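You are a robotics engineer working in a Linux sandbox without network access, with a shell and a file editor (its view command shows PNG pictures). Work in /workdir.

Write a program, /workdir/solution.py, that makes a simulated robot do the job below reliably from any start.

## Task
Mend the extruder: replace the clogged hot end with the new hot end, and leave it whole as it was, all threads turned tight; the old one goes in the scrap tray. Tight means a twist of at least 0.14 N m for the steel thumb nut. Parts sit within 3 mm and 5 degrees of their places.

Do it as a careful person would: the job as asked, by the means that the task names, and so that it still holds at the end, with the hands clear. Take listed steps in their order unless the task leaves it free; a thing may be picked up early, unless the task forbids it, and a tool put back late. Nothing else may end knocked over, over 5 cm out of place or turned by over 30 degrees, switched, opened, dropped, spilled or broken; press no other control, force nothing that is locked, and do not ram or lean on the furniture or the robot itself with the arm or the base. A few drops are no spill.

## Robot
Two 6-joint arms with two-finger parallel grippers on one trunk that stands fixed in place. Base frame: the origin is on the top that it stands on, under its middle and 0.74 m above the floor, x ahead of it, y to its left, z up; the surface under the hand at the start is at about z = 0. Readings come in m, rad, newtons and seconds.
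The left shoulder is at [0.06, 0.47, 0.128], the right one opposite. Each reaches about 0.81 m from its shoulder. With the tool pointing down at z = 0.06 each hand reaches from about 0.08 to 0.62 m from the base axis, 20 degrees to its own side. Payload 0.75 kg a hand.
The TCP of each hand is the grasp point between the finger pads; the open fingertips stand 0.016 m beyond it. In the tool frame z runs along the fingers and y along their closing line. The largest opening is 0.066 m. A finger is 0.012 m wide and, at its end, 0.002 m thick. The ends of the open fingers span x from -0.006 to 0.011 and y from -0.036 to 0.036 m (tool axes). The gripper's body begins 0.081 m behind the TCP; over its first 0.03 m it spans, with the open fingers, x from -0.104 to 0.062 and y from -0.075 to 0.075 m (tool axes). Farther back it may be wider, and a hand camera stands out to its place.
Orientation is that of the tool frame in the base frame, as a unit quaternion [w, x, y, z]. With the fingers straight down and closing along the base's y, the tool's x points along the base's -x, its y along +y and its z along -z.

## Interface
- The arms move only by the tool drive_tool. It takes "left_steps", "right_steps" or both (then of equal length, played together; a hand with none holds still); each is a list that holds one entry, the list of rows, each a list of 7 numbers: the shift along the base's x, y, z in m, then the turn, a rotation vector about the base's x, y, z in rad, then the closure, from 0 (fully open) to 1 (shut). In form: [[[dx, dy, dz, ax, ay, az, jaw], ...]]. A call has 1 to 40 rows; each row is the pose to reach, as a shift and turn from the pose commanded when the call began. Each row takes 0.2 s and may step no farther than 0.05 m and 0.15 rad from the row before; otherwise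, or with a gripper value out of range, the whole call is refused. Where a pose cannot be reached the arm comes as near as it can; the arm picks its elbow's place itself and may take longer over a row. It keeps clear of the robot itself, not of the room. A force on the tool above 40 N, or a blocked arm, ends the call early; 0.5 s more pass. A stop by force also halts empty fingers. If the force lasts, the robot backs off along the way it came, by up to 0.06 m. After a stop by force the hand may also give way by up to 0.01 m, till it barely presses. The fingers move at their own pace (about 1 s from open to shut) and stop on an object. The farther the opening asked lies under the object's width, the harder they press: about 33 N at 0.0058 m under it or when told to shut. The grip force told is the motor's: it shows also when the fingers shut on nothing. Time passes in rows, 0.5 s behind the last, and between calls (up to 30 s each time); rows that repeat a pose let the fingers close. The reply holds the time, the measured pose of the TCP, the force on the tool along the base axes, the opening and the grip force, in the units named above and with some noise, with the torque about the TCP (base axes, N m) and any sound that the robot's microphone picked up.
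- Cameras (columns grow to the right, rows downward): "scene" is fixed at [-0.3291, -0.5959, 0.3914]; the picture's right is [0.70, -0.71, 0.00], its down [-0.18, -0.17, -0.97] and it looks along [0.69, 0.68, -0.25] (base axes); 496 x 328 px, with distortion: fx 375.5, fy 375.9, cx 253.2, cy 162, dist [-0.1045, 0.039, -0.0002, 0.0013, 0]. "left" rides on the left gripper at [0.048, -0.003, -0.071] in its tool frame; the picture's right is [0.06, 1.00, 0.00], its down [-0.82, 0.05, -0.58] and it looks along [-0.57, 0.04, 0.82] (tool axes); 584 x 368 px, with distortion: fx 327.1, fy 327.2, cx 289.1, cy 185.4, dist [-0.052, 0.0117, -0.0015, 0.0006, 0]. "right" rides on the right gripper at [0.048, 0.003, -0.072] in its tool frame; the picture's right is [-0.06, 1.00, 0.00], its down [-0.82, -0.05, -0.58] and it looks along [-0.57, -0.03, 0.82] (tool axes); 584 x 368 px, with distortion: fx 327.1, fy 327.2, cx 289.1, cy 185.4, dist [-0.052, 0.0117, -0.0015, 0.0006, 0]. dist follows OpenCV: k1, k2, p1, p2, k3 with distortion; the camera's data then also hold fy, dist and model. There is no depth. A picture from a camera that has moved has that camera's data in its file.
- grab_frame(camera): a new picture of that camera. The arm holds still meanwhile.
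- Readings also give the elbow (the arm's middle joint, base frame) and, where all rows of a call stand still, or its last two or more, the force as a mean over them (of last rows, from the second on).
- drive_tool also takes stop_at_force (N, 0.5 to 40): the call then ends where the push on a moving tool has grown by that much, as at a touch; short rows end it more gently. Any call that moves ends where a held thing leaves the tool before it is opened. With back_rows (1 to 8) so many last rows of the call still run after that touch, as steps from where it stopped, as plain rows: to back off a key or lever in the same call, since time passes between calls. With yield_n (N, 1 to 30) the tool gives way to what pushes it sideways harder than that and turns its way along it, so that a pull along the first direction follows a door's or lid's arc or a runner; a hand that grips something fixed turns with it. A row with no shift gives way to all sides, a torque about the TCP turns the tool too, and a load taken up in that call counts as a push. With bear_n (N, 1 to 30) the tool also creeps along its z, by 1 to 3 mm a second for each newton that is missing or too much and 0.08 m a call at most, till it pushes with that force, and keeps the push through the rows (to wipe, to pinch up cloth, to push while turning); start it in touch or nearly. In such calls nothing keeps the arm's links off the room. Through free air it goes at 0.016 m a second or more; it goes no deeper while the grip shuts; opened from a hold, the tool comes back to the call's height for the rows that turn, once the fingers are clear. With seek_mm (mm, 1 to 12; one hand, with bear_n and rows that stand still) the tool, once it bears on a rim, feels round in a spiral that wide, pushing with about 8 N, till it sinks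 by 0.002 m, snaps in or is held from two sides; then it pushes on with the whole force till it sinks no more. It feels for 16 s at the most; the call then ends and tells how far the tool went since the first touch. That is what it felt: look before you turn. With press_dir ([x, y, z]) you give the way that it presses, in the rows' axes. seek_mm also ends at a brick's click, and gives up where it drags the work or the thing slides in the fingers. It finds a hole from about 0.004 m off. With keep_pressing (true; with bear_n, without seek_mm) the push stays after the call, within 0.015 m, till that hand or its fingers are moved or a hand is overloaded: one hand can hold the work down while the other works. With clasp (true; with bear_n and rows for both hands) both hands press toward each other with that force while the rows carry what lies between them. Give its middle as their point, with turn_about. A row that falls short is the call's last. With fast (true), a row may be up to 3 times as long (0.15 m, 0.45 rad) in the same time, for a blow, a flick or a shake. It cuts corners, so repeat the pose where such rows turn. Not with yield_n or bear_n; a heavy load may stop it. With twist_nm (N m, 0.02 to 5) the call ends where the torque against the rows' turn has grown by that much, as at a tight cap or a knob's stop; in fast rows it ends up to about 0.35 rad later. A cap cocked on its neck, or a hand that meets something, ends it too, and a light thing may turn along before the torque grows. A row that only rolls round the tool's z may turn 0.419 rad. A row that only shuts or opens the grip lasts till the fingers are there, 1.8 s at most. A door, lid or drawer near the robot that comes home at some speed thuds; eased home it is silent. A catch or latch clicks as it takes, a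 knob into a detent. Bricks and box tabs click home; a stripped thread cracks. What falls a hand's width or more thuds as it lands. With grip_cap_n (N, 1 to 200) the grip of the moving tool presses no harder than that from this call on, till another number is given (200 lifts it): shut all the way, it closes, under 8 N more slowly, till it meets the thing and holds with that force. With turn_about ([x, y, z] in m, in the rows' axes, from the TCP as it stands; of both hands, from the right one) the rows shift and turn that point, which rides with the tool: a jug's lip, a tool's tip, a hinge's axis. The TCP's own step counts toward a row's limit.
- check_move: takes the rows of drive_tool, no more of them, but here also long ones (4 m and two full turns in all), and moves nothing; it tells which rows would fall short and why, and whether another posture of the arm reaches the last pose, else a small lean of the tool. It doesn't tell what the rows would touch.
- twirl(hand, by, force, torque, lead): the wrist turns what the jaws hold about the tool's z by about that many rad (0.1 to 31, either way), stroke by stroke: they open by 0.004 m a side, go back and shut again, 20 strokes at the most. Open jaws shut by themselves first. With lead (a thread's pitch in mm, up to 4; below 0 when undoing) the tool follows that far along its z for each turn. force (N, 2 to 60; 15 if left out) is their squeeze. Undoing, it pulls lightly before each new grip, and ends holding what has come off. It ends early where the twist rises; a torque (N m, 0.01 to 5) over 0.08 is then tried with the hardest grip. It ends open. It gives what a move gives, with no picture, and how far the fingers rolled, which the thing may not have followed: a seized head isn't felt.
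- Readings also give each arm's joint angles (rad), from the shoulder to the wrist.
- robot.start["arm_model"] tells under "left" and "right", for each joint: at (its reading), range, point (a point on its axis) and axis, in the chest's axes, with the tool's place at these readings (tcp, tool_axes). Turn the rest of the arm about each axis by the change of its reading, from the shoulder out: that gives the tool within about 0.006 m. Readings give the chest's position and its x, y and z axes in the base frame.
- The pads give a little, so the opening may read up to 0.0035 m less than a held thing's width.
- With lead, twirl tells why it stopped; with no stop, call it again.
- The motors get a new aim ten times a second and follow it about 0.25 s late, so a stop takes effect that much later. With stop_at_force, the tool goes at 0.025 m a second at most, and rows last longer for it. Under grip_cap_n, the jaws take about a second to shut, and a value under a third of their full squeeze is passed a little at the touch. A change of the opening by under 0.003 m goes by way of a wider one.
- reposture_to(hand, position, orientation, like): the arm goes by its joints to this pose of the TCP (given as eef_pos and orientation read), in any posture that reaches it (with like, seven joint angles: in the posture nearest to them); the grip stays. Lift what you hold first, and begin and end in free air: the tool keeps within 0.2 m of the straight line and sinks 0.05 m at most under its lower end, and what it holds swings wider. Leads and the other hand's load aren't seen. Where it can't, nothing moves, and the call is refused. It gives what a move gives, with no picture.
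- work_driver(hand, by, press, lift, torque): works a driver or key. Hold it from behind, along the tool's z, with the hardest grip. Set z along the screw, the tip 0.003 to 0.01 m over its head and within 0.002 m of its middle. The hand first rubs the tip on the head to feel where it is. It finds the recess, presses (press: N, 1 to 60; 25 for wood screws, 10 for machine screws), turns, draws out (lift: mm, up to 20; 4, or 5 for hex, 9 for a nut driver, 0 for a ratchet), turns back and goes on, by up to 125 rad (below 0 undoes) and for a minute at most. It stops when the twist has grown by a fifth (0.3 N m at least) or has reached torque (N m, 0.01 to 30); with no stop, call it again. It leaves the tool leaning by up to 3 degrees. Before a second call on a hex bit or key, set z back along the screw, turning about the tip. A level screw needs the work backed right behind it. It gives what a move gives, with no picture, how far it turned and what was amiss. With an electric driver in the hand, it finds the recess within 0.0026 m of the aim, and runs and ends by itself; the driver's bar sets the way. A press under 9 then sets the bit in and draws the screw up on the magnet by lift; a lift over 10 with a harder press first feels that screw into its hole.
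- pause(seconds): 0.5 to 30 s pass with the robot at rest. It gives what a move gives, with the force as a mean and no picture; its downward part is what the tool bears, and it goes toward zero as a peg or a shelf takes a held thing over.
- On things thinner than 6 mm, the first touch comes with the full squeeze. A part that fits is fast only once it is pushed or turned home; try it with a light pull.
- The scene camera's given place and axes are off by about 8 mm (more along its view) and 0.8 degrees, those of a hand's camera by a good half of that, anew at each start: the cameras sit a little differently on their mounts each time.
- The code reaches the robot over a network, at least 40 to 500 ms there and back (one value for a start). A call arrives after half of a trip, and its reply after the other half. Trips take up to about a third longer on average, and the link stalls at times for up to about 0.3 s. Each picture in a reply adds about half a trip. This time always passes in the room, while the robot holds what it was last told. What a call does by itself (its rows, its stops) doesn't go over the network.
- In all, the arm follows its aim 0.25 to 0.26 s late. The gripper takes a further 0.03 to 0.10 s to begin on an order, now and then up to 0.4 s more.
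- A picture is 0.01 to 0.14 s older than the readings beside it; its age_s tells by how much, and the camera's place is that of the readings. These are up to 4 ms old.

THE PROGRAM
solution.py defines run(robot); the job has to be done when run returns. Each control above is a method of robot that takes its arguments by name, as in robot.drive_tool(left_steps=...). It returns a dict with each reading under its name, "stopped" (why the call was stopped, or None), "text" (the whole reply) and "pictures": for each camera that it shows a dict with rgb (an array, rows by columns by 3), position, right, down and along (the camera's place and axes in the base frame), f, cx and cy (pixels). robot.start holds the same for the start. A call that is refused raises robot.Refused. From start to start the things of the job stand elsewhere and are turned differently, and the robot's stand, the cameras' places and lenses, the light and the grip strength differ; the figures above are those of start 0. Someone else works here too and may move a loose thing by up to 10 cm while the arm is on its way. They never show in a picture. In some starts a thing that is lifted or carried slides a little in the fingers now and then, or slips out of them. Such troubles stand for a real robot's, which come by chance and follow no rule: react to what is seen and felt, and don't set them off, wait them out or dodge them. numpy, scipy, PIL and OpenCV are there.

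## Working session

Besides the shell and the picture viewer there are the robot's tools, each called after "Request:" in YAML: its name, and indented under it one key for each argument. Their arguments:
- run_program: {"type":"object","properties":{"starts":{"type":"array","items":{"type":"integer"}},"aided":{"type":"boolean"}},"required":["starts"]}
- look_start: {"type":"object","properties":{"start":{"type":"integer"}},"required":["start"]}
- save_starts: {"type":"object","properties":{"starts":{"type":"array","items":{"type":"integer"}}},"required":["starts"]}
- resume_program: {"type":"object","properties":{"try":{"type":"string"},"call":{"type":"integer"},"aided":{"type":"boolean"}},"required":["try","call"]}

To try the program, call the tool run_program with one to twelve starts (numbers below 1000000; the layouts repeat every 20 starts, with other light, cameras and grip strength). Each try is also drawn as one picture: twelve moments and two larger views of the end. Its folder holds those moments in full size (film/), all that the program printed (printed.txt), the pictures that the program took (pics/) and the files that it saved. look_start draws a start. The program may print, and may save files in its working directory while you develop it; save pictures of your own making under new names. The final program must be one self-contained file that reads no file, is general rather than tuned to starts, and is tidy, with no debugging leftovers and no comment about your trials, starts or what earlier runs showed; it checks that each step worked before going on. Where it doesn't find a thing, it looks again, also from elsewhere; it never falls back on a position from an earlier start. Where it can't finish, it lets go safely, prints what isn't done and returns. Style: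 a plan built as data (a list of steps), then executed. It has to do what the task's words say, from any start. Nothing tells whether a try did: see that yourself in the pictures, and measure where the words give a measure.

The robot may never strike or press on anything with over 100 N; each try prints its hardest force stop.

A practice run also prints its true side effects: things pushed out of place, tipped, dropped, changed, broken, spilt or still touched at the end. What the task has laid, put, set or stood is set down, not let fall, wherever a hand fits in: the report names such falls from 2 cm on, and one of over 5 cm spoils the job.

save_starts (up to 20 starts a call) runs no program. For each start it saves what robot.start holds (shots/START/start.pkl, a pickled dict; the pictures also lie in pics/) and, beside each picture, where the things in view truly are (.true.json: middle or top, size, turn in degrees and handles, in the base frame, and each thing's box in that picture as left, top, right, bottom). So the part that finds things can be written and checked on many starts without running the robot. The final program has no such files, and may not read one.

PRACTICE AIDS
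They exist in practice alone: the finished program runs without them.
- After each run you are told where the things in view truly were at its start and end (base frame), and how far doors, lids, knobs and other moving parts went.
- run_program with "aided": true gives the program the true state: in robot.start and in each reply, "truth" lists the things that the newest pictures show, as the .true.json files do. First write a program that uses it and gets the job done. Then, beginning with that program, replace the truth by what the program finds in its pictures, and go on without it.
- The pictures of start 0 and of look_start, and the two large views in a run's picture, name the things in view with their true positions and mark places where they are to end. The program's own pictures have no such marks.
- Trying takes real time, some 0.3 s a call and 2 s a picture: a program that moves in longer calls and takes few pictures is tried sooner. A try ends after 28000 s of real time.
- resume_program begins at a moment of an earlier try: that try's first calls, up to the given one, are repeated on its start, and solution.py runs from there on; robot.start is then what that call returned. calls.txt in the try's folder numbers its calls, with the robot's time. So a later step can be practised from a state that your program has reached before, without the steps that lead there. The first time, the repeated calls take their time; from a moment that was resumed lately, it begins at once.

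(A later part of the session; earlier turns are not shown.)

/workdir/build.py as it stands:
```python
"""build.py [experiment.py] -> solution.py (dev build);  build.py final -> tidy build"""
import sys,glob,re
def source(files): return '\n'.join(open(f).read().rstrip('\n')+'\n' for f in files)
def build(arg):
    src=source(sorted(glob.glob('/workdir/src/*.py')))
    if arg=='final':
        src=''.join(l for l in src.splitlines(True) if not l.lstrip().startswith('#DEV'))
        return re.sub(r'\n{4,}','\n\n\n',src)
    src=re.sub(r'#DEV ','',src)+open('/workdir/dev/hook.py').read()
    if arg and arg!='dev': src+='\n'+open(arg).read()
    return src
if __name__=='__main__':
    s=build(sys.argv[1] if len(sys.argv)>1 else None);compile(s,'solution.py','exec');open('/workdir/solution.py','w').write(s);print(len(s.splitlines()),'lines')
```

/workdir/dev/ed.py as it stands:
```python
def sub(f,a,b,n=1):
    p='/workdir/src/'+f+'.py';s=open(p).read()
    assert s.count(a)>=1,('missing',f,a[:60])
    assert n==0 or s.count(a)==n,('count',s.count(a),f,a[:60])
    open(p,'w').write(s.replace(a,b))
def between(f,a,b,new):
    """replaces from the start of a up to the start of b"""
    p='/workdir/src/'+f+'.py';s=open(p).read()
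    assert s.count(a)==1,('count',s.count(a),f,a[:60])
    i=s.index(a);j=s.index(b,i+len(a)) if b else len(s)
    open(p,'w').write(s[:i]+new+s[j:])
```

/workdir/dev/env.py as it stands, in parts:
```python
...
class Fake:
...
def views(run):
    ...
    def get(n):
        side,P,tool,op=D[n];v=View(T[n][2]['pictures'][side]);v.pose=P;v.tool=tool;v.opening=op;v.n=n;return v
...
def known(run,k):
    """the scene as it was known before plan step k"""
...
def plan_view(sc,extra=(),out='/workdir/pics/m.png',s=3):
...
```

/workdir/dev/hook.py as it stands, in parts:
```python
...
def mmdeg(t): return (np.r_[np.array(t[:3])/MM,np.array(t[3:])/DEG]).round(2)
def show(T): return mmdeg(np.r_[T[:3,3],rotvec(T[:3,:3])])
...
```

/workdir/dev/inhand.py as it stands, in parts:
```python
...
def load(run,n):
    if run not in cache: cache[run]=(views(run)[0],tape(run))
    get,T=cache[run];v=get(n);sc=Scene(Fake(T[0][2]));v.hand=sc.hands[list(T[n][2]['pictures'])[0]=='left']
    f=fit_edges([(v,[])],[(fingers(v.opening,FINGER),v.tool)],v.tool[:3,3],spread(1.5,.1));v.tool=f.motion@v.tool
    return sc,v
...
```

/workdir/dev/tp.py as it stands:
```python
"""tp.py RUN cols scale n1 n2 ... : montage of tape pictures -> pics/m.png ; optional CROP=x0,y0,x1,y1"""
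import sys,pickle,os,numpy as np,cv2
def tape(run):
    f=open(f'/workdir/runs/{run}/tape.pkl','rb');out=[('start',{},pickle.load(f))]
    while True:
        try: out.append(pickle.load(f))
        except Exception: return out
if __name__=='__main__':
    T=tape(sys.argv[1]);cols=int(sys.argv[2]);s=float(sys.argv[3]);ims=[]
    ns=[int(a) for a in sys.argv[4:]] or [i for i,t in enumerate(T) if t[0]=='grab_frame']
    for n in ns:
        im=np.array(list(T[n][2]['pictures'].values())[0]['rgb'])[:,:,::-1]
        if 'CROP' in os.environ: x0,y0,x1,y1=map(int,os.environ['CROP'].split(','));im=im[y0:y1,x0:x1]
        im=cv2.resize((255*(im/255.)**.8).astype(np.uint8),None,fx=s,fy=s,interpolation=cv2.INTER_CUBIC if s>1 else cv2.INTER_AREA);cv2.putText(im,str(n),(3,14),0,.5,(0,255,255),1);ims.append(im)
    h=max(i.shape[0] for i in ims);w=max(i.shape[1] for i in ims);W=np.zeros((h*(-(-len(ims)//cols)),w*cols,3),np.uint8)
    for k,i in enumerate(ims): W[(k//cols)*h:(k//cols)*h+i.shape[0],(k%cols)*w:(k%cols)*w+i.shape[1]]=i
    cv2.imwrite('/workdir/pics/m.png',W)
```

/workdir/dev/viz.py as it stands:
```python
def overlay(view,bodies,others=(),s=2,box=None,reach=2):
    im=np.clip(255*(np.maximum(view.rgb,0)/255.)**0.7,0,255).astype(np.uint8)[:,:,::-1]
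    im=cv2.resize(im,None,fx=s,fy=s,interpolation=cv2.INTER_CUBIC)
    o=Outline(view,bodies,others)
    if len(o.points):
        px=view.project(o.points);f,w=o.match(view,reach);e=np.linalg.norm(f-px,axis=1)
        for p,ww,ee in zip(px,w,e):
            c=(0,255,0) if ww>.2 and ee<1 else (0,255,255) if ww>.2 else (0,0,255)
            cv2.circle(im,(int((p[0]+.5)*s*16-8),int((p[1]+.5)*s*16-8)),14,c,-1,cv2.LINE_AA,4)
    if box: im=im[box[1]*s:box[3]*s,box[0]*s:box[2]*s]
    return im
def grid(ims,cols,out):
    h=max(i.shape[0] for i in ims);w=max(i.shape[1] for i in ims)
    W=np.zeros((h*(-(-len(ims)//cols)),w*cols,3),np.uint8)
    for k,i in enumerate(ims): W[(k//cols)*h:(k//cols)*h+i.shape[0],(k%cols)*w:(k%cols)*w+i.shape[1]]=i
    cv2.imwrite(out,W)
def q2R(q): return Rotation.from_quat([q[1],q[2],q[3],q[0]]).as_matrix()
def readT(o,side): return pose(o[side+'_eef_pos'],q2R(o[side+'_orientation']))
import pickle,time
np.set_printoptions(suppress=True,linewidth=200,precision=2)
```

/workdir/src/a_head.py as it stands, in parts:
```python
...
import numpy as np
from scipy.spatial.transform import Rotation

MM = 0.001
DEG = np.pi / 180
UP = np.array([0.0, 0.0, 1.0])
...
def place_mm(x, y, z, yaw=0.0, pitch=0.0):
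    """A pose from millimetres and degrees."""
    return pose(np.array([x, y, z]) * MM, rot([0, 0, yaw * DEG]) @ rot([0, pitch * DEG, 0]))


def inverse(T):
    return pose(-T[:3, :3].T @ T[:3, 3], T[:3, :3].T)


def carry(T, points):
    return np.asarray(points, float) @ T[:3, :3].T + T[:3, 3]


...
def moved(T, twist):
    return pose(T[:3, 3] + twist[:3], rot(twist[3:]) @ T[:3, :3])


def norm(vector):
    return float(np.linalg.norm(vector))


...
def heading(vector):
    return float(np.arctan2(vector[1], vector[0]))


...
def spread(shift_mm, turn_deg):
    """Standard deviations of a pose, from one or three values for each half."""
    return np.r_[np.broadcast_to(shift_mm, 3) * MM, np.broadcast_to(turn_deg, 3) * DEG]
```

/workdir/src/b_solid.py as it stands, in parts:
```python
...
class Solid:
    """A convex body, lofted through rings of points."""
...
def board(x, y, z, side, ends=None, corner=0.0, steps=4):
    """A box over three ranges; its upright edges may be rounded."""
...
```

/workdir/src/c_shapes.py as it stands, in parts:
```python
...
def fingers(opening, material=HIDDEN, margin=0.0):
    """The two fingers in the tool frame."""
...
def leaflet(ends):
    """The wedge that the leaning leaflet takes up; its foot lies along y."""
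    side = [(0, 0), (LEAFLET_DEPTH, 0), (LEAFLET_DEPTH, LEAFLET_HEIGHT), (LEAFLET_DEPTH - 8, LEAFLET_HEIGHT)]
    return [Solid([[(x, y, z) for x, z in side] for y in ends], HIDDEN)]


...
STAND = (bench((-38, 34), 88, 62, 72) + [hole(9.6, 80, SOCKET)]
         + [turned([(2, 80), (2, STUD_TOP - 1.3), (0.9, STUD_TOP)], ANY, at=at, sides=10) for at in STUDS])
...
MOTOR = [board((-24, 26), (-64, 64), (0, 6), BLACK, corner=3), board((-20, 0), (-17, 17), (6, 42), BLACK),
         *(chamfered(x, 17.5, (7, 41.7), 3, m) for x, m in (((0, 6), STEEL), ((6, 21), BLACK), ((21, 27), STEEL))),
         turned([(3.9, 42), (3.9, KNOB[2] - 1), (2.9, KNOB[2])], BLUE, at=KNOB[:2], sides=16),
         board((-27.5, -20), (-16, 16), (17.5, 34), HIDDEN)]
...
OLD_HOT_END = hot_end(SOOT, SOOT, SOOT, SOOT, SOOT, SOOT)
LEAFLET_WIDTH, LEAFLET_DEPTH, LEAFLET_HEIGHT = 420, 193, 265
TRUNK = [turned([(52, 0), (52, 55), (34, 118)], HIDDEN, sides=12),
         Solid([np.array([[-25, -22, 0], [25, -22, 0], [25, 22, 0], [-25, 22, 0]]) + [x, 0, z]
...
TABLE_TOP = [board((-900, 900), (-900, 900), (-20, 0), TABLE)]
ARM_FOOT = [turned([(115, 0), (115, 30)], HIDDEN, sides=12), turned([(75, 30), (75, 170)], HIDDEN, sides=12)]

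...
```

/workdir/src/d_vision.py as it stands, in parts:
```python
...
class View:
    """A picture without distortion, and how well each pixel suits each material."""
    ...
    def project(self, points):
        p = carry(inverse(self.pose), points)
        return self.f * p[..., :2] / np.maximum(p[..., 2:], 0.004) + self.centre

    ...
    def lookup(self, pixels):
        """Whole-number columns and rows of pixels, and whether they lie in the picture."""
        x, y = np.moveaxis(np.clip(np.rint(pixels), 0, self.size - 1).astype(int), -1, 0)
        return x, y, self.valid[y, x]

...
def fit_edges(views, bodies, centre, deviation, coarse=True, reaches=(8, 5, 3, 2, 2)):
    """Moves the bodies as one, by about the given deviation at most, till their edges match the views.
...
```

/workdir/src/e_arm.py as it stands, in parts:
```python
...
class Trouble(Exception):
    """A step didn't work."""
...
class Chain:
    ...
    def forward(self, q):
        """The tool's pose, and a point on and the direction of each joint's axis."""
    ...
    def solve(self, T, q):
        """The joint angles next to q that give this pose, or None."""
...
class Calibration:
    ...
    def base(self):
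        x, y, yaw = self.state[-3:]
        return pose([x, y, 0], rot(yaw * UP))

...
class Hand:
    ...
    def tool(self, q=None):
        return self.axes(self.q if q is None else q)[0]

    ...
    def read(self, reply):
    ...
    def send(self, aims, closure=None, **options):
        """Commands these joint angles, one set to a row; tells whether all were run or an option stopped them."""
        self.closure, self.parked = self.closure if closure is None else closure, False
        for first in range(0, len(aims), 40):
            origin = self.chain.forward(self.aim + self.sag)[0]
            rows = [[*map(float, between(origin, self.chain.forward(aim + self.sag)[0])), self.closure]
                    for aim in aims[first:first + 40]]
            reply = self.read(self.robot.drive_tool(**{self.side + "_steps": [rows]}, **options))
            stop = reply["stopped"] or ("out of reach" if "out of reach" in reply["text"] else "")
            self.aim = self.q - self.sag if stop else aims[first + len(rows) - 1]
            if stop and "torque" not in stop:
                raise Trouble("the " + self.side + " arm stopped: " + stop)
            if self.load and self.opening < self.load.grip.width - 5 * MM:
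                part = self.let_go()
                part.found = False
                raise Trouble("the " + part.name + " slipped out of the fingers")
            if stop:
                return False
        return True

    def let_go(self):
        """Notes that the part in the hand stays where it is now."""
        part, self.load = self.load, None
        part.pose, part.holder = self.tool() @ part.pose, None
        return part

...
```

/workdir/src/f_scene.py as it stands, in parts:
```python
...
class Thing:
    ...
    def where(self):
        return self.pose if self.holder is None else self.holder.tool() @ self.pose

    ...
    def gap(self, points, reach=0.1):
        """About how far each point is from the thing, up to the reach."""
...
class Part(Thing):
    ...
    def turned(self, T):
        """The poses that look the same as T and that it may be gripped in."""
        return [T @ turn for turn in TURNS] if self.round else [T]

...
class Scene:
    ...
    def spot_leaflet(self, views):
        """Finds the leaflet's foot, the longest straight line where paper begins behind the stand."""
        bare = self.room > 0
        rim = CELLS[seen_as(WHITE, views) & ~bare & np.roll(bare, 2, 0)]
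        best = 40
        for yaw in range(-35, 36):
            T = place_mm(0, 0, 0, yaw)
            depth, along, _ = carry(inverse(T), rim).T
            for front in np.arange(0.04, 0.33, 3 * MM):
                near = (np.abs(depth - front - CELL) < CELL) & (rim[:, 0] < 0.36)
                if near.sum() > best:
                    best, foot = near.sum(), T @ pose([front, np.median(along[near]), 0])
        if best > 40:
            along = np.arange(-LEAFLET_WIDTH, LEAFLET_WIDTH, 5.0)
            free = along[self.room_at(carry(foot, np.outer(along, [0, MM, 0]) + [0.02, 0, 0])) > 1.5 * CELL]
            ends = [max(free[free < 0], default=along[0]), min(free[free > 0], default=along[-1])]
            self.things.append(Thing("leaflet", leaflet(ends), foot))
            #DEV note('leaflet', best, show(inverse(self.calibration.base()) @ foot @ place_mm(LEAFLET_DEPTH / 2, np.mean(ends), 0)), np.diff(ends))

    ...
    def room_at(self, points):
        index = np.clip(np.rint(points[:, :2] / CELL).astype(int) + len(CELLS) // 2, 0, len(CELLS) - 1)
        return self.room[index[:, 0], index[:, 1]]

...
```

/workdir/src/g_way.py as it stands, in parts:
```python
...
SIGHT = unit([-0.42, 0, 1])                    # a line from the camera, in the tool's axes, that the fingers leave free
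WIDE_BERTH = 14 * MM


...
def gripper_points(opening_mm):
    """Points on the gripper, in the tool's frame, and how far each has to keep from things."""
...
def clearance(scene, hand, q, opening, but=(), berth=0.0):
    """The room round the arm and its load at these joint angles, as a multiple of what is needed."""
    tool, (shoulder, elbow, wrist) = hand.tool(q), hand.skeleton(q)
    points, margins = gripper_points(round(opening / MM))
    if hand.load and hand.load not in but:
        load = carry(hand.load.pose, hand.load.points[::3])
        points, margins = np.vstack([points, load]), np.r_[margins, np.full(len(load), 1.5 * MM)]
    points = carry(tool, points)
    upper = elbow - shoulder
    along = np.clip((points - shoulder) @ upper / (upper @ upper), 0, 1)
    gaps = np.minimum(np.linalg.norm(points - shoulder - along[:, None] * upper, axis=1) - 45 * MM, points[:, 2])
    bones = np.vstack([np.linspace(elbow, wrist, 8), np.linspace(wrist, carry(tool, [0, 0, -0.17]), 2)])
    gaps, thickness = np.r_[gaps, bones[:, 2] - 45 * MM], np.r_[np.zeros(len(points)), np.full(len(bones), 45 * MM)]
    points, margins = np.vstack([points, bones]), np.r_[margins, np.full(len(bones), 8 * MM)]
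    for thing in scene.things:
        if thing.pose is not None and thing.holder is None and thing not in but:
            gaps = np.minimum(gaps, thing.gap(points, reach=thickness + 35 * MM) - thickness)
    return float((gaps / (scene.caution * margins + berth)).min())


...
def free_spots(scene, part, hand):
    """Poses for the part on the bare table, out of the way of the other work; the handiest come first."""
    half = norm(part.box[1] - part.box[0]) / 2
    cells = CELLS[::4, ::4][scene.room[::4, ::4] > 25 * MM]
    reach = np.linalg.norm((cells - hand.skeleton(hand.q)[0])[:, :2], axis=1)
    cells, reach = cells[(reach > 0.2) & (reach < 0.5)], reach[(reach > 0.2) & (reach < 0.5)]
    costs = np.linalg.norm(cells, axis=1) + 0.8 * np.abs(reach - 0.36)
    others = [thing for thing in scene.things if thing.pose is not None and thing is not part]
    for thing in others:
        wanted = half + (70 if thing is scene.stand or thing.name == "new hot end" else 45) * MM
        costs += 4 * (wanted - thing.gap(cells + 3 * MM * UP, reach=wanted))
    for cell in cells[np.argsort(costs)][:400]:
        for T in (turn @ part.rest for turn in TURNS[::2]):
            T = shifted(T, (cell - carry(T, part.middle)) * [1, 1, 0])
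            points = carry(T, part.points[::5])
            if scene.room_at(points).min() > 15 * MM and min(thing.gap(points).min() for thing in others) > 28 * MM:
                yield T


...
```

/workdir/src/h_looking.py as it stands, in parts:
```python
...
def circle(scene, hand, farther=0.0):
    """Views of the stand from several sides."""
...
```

```bash
cd /workdir && grep -E "pic|^travel|best grip|^====" runs/030_start46/log.txt | awk '/new hot end/{f=1} f' | sed -n 1,5p >/dev/null; awk '/===== put in the new/{f=1} /===== put on the motor/{f=0} f' runs/030_start46/log.txt | grep -E "pic|^travel|best grip|^====" | cut -c1-120; python dev/tp.py 030_start46 3 0.8 342 353 373 376 406 409 431 433 450
```

```text
===== put in the new hot end 321
best grip new hot end right [-116.3    87.17   23.74   20.34  178.45   -0.12] 27
travel right [-116.6    87.27   68.74] (24, np.float64(0.304))
 #324 pic right
 #342 pic right
travel right [ -99.99 -167.96   41.32] (22, np.float64(0.085))
 #344 pic right
 #353 pic right
best grip new hot end right [ -97.37 -143.08   26.93  116.75  117.63  -18.38] 7
travel right [ -97.8  -128.96   69.65] (32, np.float64(0.096))
 #355 pic right
 #373 pic right
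travel right [-21.26  -2.95 174.38] (40, np.float64(0.174))
 #376 pic right
 #378 pic right
 #406 pic right
===== put on the clamp plate 406
best grip clamp plate right [  44.58 -397.66   19.73   90.41 -155.39   -0.02] 2
travel right [  44.74 -397.58   64.73] (28, np.float64(0.14))
 #409 pic right
 #431 pic right
travel right [ -1.98   3.09 143.34] (28, np.float64(0.156))
 #433 pic right
 #435 pic right
 #450 pic right
```

View /workdir/pics/m.png

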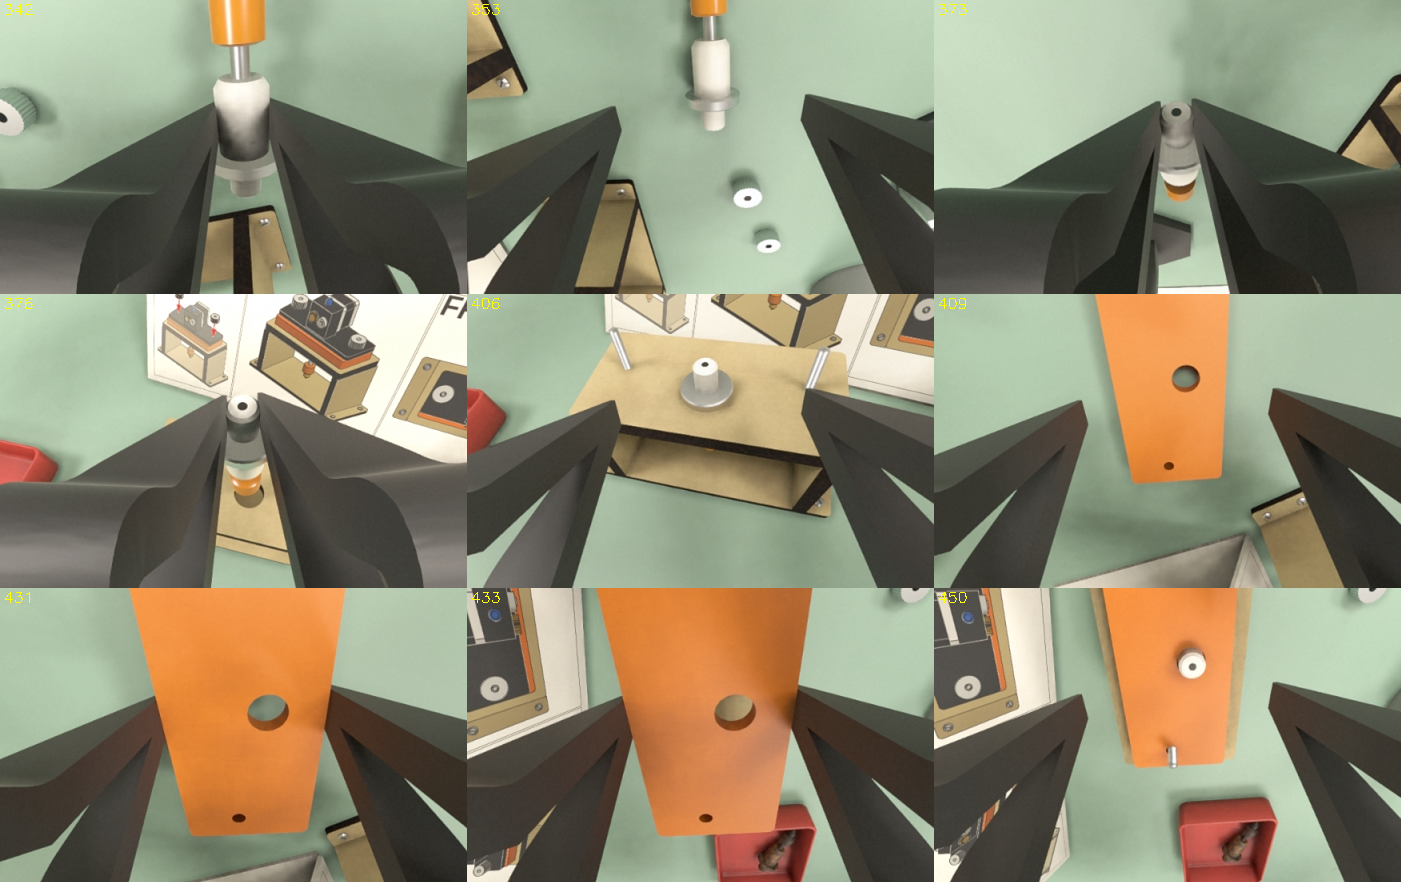

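```bash
cd /workdir && cat > dev/t1.py <<'EOF'
exec(open('dev/env.py').read())
run='030_start46';get,ns=views(run);sc=known(run,10);T=sc.tape
L=sc.things[-1];print(L.name,show(L.pose),L.box)
ims=[]
for n in (406,409,431,433,450):
    v=get(n);im=np.clip(v.rgb,0,255).astype(np.uint8)[:,:,::-1].copy()
    s=L.solids[0];c=carry(L.pose,s.corners)
    for a,b in s.edges:
        P=np.linspace(c[a],c[b],80);P=P[carry(inverse(v.pose),P)[:,2]>.02]
        for p in v.project(P): cv2.circle(im,(int(p[0]),int(p[1])),1,(255,0,255),-1)
    ims.append(im)
h=sc.hands[0];part=sc.parts['clamp plate'];h.read(T[430][2]);start=readT(T[430][2],'right');q=h.q
held=inverse(part.grips[0].pose);pts=[]
for r in T[432][1]['right_steps'][0]:
    q=h.chain.solve(moved(start,np.array(r[:6])),q);tool=h.tool(q)
    P=carry(tool@held,part.points);G=carry(tool,gripper_points(53)[0]);pts.append((P[::20],(0,0,255)))
    print(show(tool)[:3],round(heading(tool[:3,0])/DEG),round(L.gap(P).min()*1e3),round(L.gap(G).min()*1e3))
ims.append(plan_view(sc,pts,out=None,s=2))
grid(ims,3,'pics/m.png')
EOF
OMP_NUM_THREADS=1 python dev/t1.py
```

```text
leaflet [ 98.77 -34.81   0.     0.     0.    -9.  ] [[ 0.   -0.24  0.  ]
 [ 0.19  0.2   0.27]]
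[  45.67 -399.38   59.38] -119 67 34
[  45.54 -398.95   73.68] -119 67 43
[  45.38 -398.92   87.99] -119 67 51
[  45.22 -398.89  102.29] -119 67 59
[  45.06 -398.86  116.59] -119 67 68
[  44.89 -398.83  130.89] -119 67 76
[  44.73 -398.8   145.19] -119 68 84
[  55.17 -384.6   141.68] -118 55 75
[  64.49 -370.03  143.95] -117 43 72
[  72.94 -354.43  145.97] -115 29 66
[  80.44 -337.84  147.74] -114 16 50
[  86.89 -320.33  149.24] -112 15 35
[  92.21 -301.97  150.49] -111 14 29
[  96.31 -282.84  151.48] -110 15 25
[  99.13 -263.01  152.22] -108 17 26
[ 100.58 -242.59  152.69] -107 20 27
[ 100.6  -221.66  152.91] -105 24 30
[  99.14 -200.33  152.88] -104 29 34
[  96.15 -178.72  152.59] -103 35 39
[  91.59 -156.92  152.05] -101 42 45
[  85.42 -135.06  151.26] -100 51 53
[  77.62 -113.27  150.22] -98 60 61
[ 68.18 -91.66 148.93] -97 68 71
[ 57.1  -70.35 147.4 ] -96 78 81
[ 44.38 -49.49 145.63] -94 89 93
[ 30.04 -29.19 143.62] -93 100 100
[ 14.09  -9.57 141.37] -91 100 100
[ -3.41   9.23 138.89] -90 100 100
[ -3.41   9.23 138.89] -90 100 100
[ -3.41   9.23 138.89] -90 100 100
[ -2.32   7.41 142.38] -90 100 100
```

View /workdir/pics/m.png

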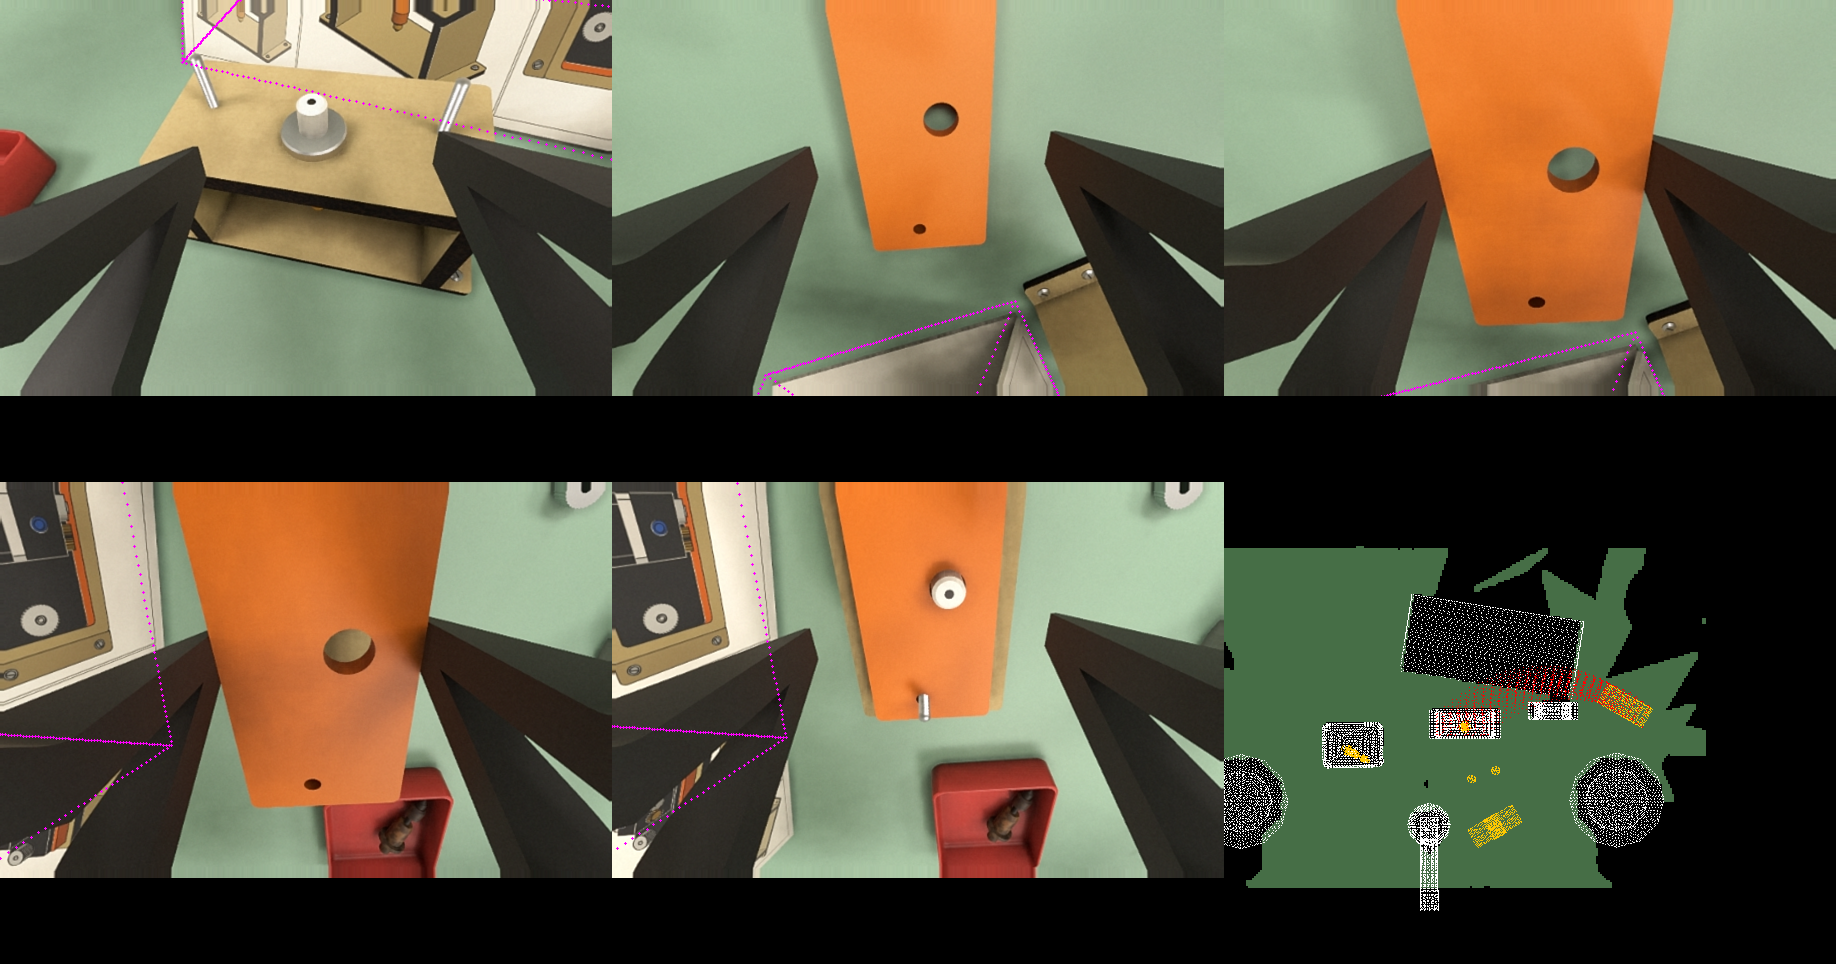

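```bash
cd /workdir && cat > dev/t1.py <<'EOF'
exec(open('dev/env.py').read())
run='030_start46';get,ns=views(run);sc=known(run,4);T=sc.tape
B=sc.calibration.base()
F=place_mm(441-250,-156+90,0,-9)@place_mm(-96.5,0,0)
ims=[]
def draw(v,F):
    im=np.clip(v.rgb,0,255).astype(np.uint8)[:,:,::-1].copy()
    for top,col in ((134,(0,0,255)),(160,(0,160,0)),(185,(255,0,255))):
        c=carry(F,np.array([(0,-210,0),(0,210,0),(top,210,265),(top,-210,265),(193,210,0),(193,-210,0)])*MM)
        for a,b in ((0,1),(1,2),(2,3),(3,0),(1,4),(0,5)):
            P=np.linspace(c[a],c[b],60);P=P[carry(inverse(v.pose),P)[:,2]>.02]
            for p in v.project(P): cv2.circle(im,(int(p[0]),int(p[1])),1,col,-1)
    return im
for n in ns:
    v=get(n)
    if n<68:
        top=carry(F,np.array([(150,y,265) for y in np.linspace(-210,210,20)]+[(100,y,180) for y in (-210,210)]*5)*MM)
        s=(v.lookup(v.project(top))[2]&(carry(inverse(v.pose),top)[:,2]>.02)).sum()
        if s>3: ims.append((s,n,draw(v,F)))
ims.sort(key=lambda x:-x[0]);print([(a,b) for a,b,_ in ims])
v=View(T[0][2]['pictures']['scene']);v.pose=B@v.pose
grid([i for _,_,i in ims[:5]]+[draw(v,F)],3,'pics/m.png')
EOF
OMP_NUM_THREADS=1 python dev/t1.py
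```

```text
[(np.int64(10), 5), (np.int64(10), 34), (np.int64(5), 3), (np.int64(5), 9), (np.int64(5), 11), (np.int64(5), 19), (np.int64(5), 23), (np.int64(5), 28), (np.int64(5), 30), (np.int64(5), 32), (np.int64(5), 36), (np.int64(5), 42), (np.int64(5), 46), (np.int64(5), 54), (np.int64(5), 56), (np.int64(5), 58), (np.int64(5), 60), (np.int64(5), 62)]
```

View /workdir/pics/m.png

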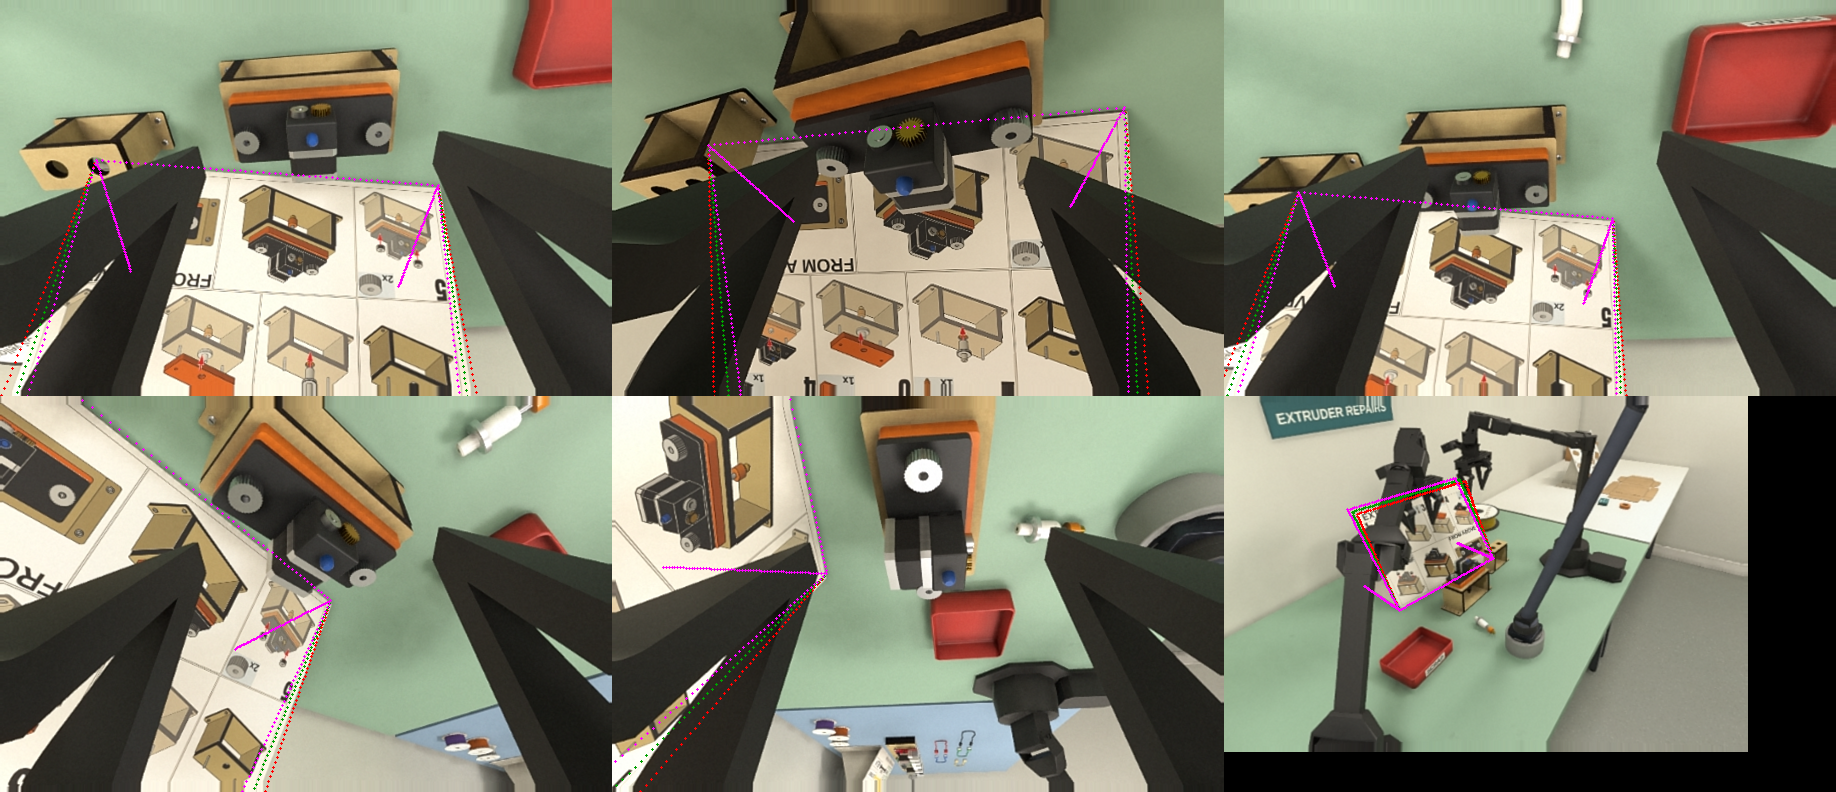

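```bash
cd /workdir && cat > dev/t1.py <<'EOF'
exec(open('dev/env.py').read())
for run,c,yaw,S in (('030_start46',(441,-156),-9,(250,-90)),('032_start62',(433,-97),4,(150,-40)),('032_start47',(410,-179),-1,(200,-90))):
    get,ns=views(run);sc=known(run,4)
    F=place_mm(c[0]-S[0],c[1]-S[1],0,yaw)@place_mm(-96.5,0,0)
    V=[get(n) for n in ns if n<68];V=[(v,[(fingers(v.opening,margin=3),v.tool),(STAND,np.eye(4)),(MOTOR,sc.parts['motor unit'].seat)]) for v in V]
    out=[]
    for top in (125,134,143,152,161,170,185):
        slab=[Solid([[(0,y,0),(2,y,0),(top+2,y,265),(top,y,265)] for y in (-210,210)],WHITE)]
        fit=fit_edges(V,[(slab,F)],F[:3,3],spread([3,2,.1],[.01,.01,.5]),False,(6,4,2))
        out.append((top,fit.count))
        if top==152: tw=mmdeg(fit.twist)
    print(run,out,tw)
EOF
OMP_NUM_THREADS=1 python dev/t1.py; grep -l . runs/0[0-3]*/printed.txt | wc -l
```

```text
030_start46 [(125, 1633), (134, 1638), (143, 1593), (152, 1692), (161, 1535), (170, 1545), (185, 1548)] [ 2.65  1.09  0.09  0.   -0.    0.35]
032_start62 [(125, 1807), (134, 1871), (143, 1976), (152, 2003), (161, 2088), (170, 1916), (185, 1768)] [ 3.31  3.11  0.07  0.   -0.   -0.37]
032_start47 [(125, 1673), (134, 1708), (143, 1797), (152, 1667), (161, 1515), (170, 1625), (185, 1581)] [ 2.95  1.02  0.11  0.   -0.    0.48]
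48
```

```bash
cd /workdir && cat > dev/t1.py <<'EOF'
exec(open('dev/env.py').read())
run='032_start48';sc=known(run,7);T=sc.tape;h=sc.hands[0];B=inverse(sc.calibration.base())
for n in (263,269,275,281,285,291):
    h.read(T[n][2]);tool,pts,axes=h.chain.forward(h.q);P=carry(tool,gripper_points(53)[0]);sh,el,wr=pts[[1,2,4]]
    up=el-sh;al=np.clip((P-sh)@up/(up@up),0,1);d=np.linalg.norm(P-sh-al[:,None]*up,axis=1)
    r=np.linalg.norm((P-pts[0])[:,:2],axis=1);i=r.argmin()
    box=board((-215,0),(-65,65),(0,60),HIDDEN).gap(P-pts[0]*[1,1,0]);j=box.argmin()
    print(n,(tool[:3,3]*1e3).round(),'x->',round(heading(tool[:3,0])/DEG),'q',h.q.round(2),'upper %.0f'%(d.min()*1e3),'axis %.0f at z %.0f'%(r[i]*1e3,P[i,2]*1e3),'box %.0f'%(box[j]*1e3),(P[j]*1e3).round())
print(h.chain.limits.T)
EOF
OMP_NUM_THREADS=1 python dev/t1.py; grep -h "robot's body" runs/0[1-3]*/log.txt | wc -l;  grep -l "robot's body" runs/0[1-3]*/log.txt
```

```text
263 [-155. -396.  110.] x-> 30 q [ 2.8  -0.32  2.31  0.01  1.19 -0.86] upper 165 axis 158 at z 194 box 33 [-169. -372.   93.]
269 [-159. -399.  111.] x-> 30 q [ 2.81 -0.33  2.31  0.02  1.18 -0.85] upper 167 axis 160 at z 194 box 35 [-173. -375.   95.]
275 [-184. -395.   62.] x-> 71 q [ 2.84 -0.14  2.33  0.01  0.99 -1.54] upper 180 axis 182 at z 145 box -1 [-154. -409.   57.]
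281 [-195. -396.   37.] x-> 90 q [ 2.85 -0.05  2.32  0.01  0.91 -1.86] upper 184 axis 188 at z 121 box -2 [-153. -409.   56.]
285 [-194. -395.   19.] x-> 89 q [ 2.85 -0.01  2.35 -0.    0.83 -1.85] upper 184 axis 188 at z 103 box -7 [-147. -413.   51.]
291 [-191. -395.   40.] x-> 88 q [ 2.85 -0.08  2.34 -0.    0.91 -1.82] upper 180 axis 184 at z 124 box -4 [-150. -409.   56.]
[[-3.05 -1.82  0.03 -3.05 -1.83 -3.05]
 [ 3.05  1.22  3.11  3.05  2.2   3.05]]
5
runs/032_start48/log.txt
```

```bash
cd /workdir && python - <<'EOF'
import sys;sys.path.insert(0,'dev')
from ed import *
sub('c_shapes','''    side = [(0, 0), (LEAFLET_DEPTH, 0), (LEAFLET_DEPTH, LEAFLET_HEIGHT), (LEAFLET_DEPTH - 8, LEAFLET_HEIGHT)]
''','''    side = [(0, 0), (193, 0), (193, 270), (138, 270)]
''')
sub('c_shapes','LEAFLET_WIDTH, LEAFLET_DEPTH, LEAFLET_HEIGHT = 420, 193, 265\n','LEAFLET_WIDTH = 420\nWALL = [board((0, 40), (-600, 600), (0, 600), HIDDEN)]\n')
sub('c_shapes','''ARM_FOOT = [turned([(115, 0), (115, 30)], HIDDEN, sides=12), turned([(75, 30), (75, 170)], HIDDEN, sides=12)]''',
'''ARM_FOOT = [turned([(115, 0), (115, 30)], HIDDEN, sides=12), turned([(75, 30), (75, 170)], HIDDEN, sides=12),
            board((-240, 0), (-85, 85), (0, 100), HIDDEN)]''')
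sub('f_scene','place_mm(LEAFLET_DEPTH / 2,','place_mm(96.5,')
sub('e_arm','''            if stop and "torque" not in stop:
                raise Trouble("the " + self.side + " arm stopped: " + stop)
            if self.load and self.opening < self.load.grip.width - 5 * MM:
                part = self.let_go()
                part.found = False
                raise Trouble("the " + part.name + " slipped out of the fingers")
            if stop:
                return False
''','''            if self.load and ("left the tool" in stop or self.opening < self.load.grip.width - 5 * MM):
                part = self.let_go()
                part.found = False
                raise Trouble("the " + part.name + " slipped out of the fingers")
            if "torque" in stop:
                return False
            if stop:
                raise Trouble("the " + self.side + " arm stopped: " + stop)
''')
sub('g_way','''WIDE_BERTH = 14 * MM
''','''WIDE_BERTH = 15 * MM
CLUTTER = 65 * MM                              # how high an unknown thing on the table is taken to be
''')
sub('g_way','''    return float((gaps / (scene.caution''','''    if berth and scene.room is not None:
        gaps = np.minimum(gaps, np.maximum(points[:, 2] - CLUTTER, scene.room_at(points)))
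    return float((gaps / (scene.caution''')
sub('g_way','''        costs += 4 * (wanted - thing.gap(cells + 3 * MM * UP, reach=wanted))
''','''        away = KDTree(carry(thing.where(), thing.points)[:, :2]).query(cells[:, :2], distance_upper_bound=wanted)[0]
        costs += 4 * np.maximum(wanted - away, 0)
''')
sub('a_head','from scipy.spatial.transform','from scipy.spatial import KDTree\nfrom scipy.spatial.transform')
EOF
sed -n '/def spot_leaflet/,/def blind_spots/p' src/f_scene.py; cat dev/feas.py | head -60
```

```text
    def spot_leaflet(self, views):
        """Finds the leaflet's foot, the longest straight line where paper begins behind the stand."""
        bare = self.room > 0
        rim = CELLS[seen_as(WHITE, views) & ~bare & np.roll(bare, 2, 0)]
        best = 40
        for yaw in range(-35, 36):
            T = place_mm(0, 0, 0, yaw)
            depth, along, _ = carry(inverse(T), rim).T
            for front in np.arange(0.04, 0.33, 3 * MM):
                near = (np.abs(depth - front - CELL) < CELL) & (rim[:, 0] < 0.36)
                if near.sum() > best:
                    best, foot = near.sum(), T @ pose([front, np.median(along[near]), 0])
        if best > 40:
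            along = np.arange(-LEAFLET_WIDTH, LEAFLET_WIDTH, 5.0)
            free = along[self.room_at(carry(foot, np.outer(along, [0, MM, 0]) + [0.02, 0, 0])) > 1.5 * CELL]
            ends = [max(free[free < 0], default=along[0]), min(free[free > 0], default=along[-1])]
            self.things.append(Thing("leaflet", leaflet(ends), foot))
            #DEV note('leaflet', best, show(inverse(self.calibration.base()) @ foot @ place_mm(96.5, np.mean(ends), 0)), np.diff(ends))

    def blind_spots(self):
exec(open('/workdir/dev/env.py').read())
import json,sys
_n=note
def note(*a): pass
def layout(s):
    th={}
    for c in ['scene','left','right']:
        for t in json.load(open(f'/workdir/shots/{s}/pics/000_{c}.true.json'))['things']: th.setdefault(t['name'],t)
    st=pickle.load(open(f'/workdir/shots/{s}/start.pkl','rb'));sc=Scene(Fake(st));S=np.array(th['motor unit']['centre'])*[1,1,0]
    sc.take_frame(pose(S));B=sc.calibration.base()
    def at(t,yaw=0,z=0): return B@pose([*t['centre'][:2],z],rot([0,0,(t['yaw']+yaw)*DEG]))
    sc.rack.pose=place_mm(30,-220,0);sc.tray.pose=at(th.get('scrap tray') or dict(centre=[.2,.3],yaw=-90));sc.rack.found=sc.tray.found=True
    if 'extruder leaflet' in th: sc.things.append(Thing('leaflet',leaflet((-210,210)),at(th['extruder leaflet'],90)@place_mm(-LEAFLET_DEPTH/2,0,0)))
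    p=sc.parts['new hot end']
    if 'new hot end' in th:
        t=th['new hot end'];T=place_mm(0,0,0,t['yaw']+90)@p.rest;p.pose=shifted(T,carry(B,t['centre'])*[1,1,0]-carry(T,p.middle)*[1,1,0]+(t['centre'][2]-.011)*UP);p.found=True
    c=CELLS.reshape(-1,3);b=carry(inverse(B),c)
    bare=(b[:,0]>-.15)&(b[:,0]<.68)&(np.abs(b[:,1])<.6)&(np.linalg.norm(b[:,:2]-[.55,-.49],axis=1)>.12)
    for t in sc.things:
        if t.pose is not None: bare&=t.gap(c+2*MM*UP,.02)>0
    sc.room=cv2.distanceTransform(bare.reshape(241,241).astype(np.uint8),cv2.DIST_L2,5)*CELL
    for h in sc.hands: h.q=h.joints(overhead(sc,h,250,400,310))
    return sc
def go(sc,h,T,tag):
    q=h.joints(T);ok=q is not None and route(sc,h,q) is not None
    if not ok: print(' NOROUTE',tag,end='')
    if q is not None: h.q=q
def pick(sc,p,on):
    c=grip_choices(sc,p,p.pose,on)
    if not c: return False
    h,p.pose,g=c[0];T=p.pose@g.pose;h.opening=FULL_OPENING;go(sc,h,T@BACK,'pick');h.q=h.joints(T,h.q);rise=p.rise+8*MM if p.near_seat() else .022;take_hold(h,p,g);h.opening=g.width;h.q=h.joints(shifted(T,rise*UP),h.q);return True
def put(sc,p,T,up=.018):
    h=p.holder;go(sc,h,shifted(T,up*UP)@inverse(p.pose),'put');h.q=h.joints(T@inverse(p.pose),h.q);h.let_go();h.opening=FULL_OPENING;h.q=h.joints(h.tool()@BACK,h.q)
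    print(' %s:%s(%d,%d)'%(p.name[:5],h.side[0],*(p.centre()[:2]/MM)),end='')
    go(sc,h,overhead(sc,h,250,400,310),'park')
def get(sc,p,ends):
    for _ in range(3):
        on=onward_costs(sc,p,p.grips,ends)
        if not pick(sc,p,on) and not pick(sc,p,onward_costs(sc,p,p.spare_grips,None)): raise Trouble('no hand '+p.name)
        if ends is None or any(stance(sc,p.holder,p,T,p.grip,p.pose)<np.inf for T in ends): return
        print(' shift',end='');put(sc,p,best_place(sc,p,(T for T in free_spots(sc,p,p.holder) if len(grip_choices(sc,p,T,on))>(5 if p.round else 0)),6))
def whole(s):
    sc=layout(s);P=sc.parts;t=time.time();print(s,end='')
    try:
        for n in ('right nut','left nut'):
            p=P[n];h=nut_hand(sc,p);go(sc,h,round_nut(h,p,38*MM,STROKE/2),'nut');h.q=h.joints(round_nut(h,p,0,-STROKE/2));p.pose=h.tool()@inverse(p.grips[0].pose);take_hold(h,p,p.grips[0]);h.opening=.019;h.q=h.joints(shifted(h.tool(),.028*UP),h.q);put(sc,p,best_place(sc,p,free_spots(sc,p,h),16))
        for n in ('motor unit','clamp plate'):
            p=P[n];get(sc,p,None);put(sc,p,best_place(sc,p,free_spots(sc,p,p.holder),16))
        p=P['clogged hot end'];get(sc,p,list(places_in_tray(sc,p)));put(sc,p,best_place(sc,p,places_in_tray(sc,p)),.05)
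        for n in ('new hot end','clamp plate','motor unit','right nut','left nut'):
            p=P[n]
            if p.pose is None: print(' (no hot end)',end='');continue
            get(sc,p,p.turned(p.seat)[::6 if 'nut' in n else 1]);put(sc,p,best_place(sc,p,p.turned(p.seat)),p.rise+.018);p.pose=p.seat
    except Trouble as e: print(' FAIL',e,end='')
    print(' %.0fs'%(time.time()-t),flush=True)
if __name__=='__main__':
    for s in sys.argv[1:]: whole(int(s))
```

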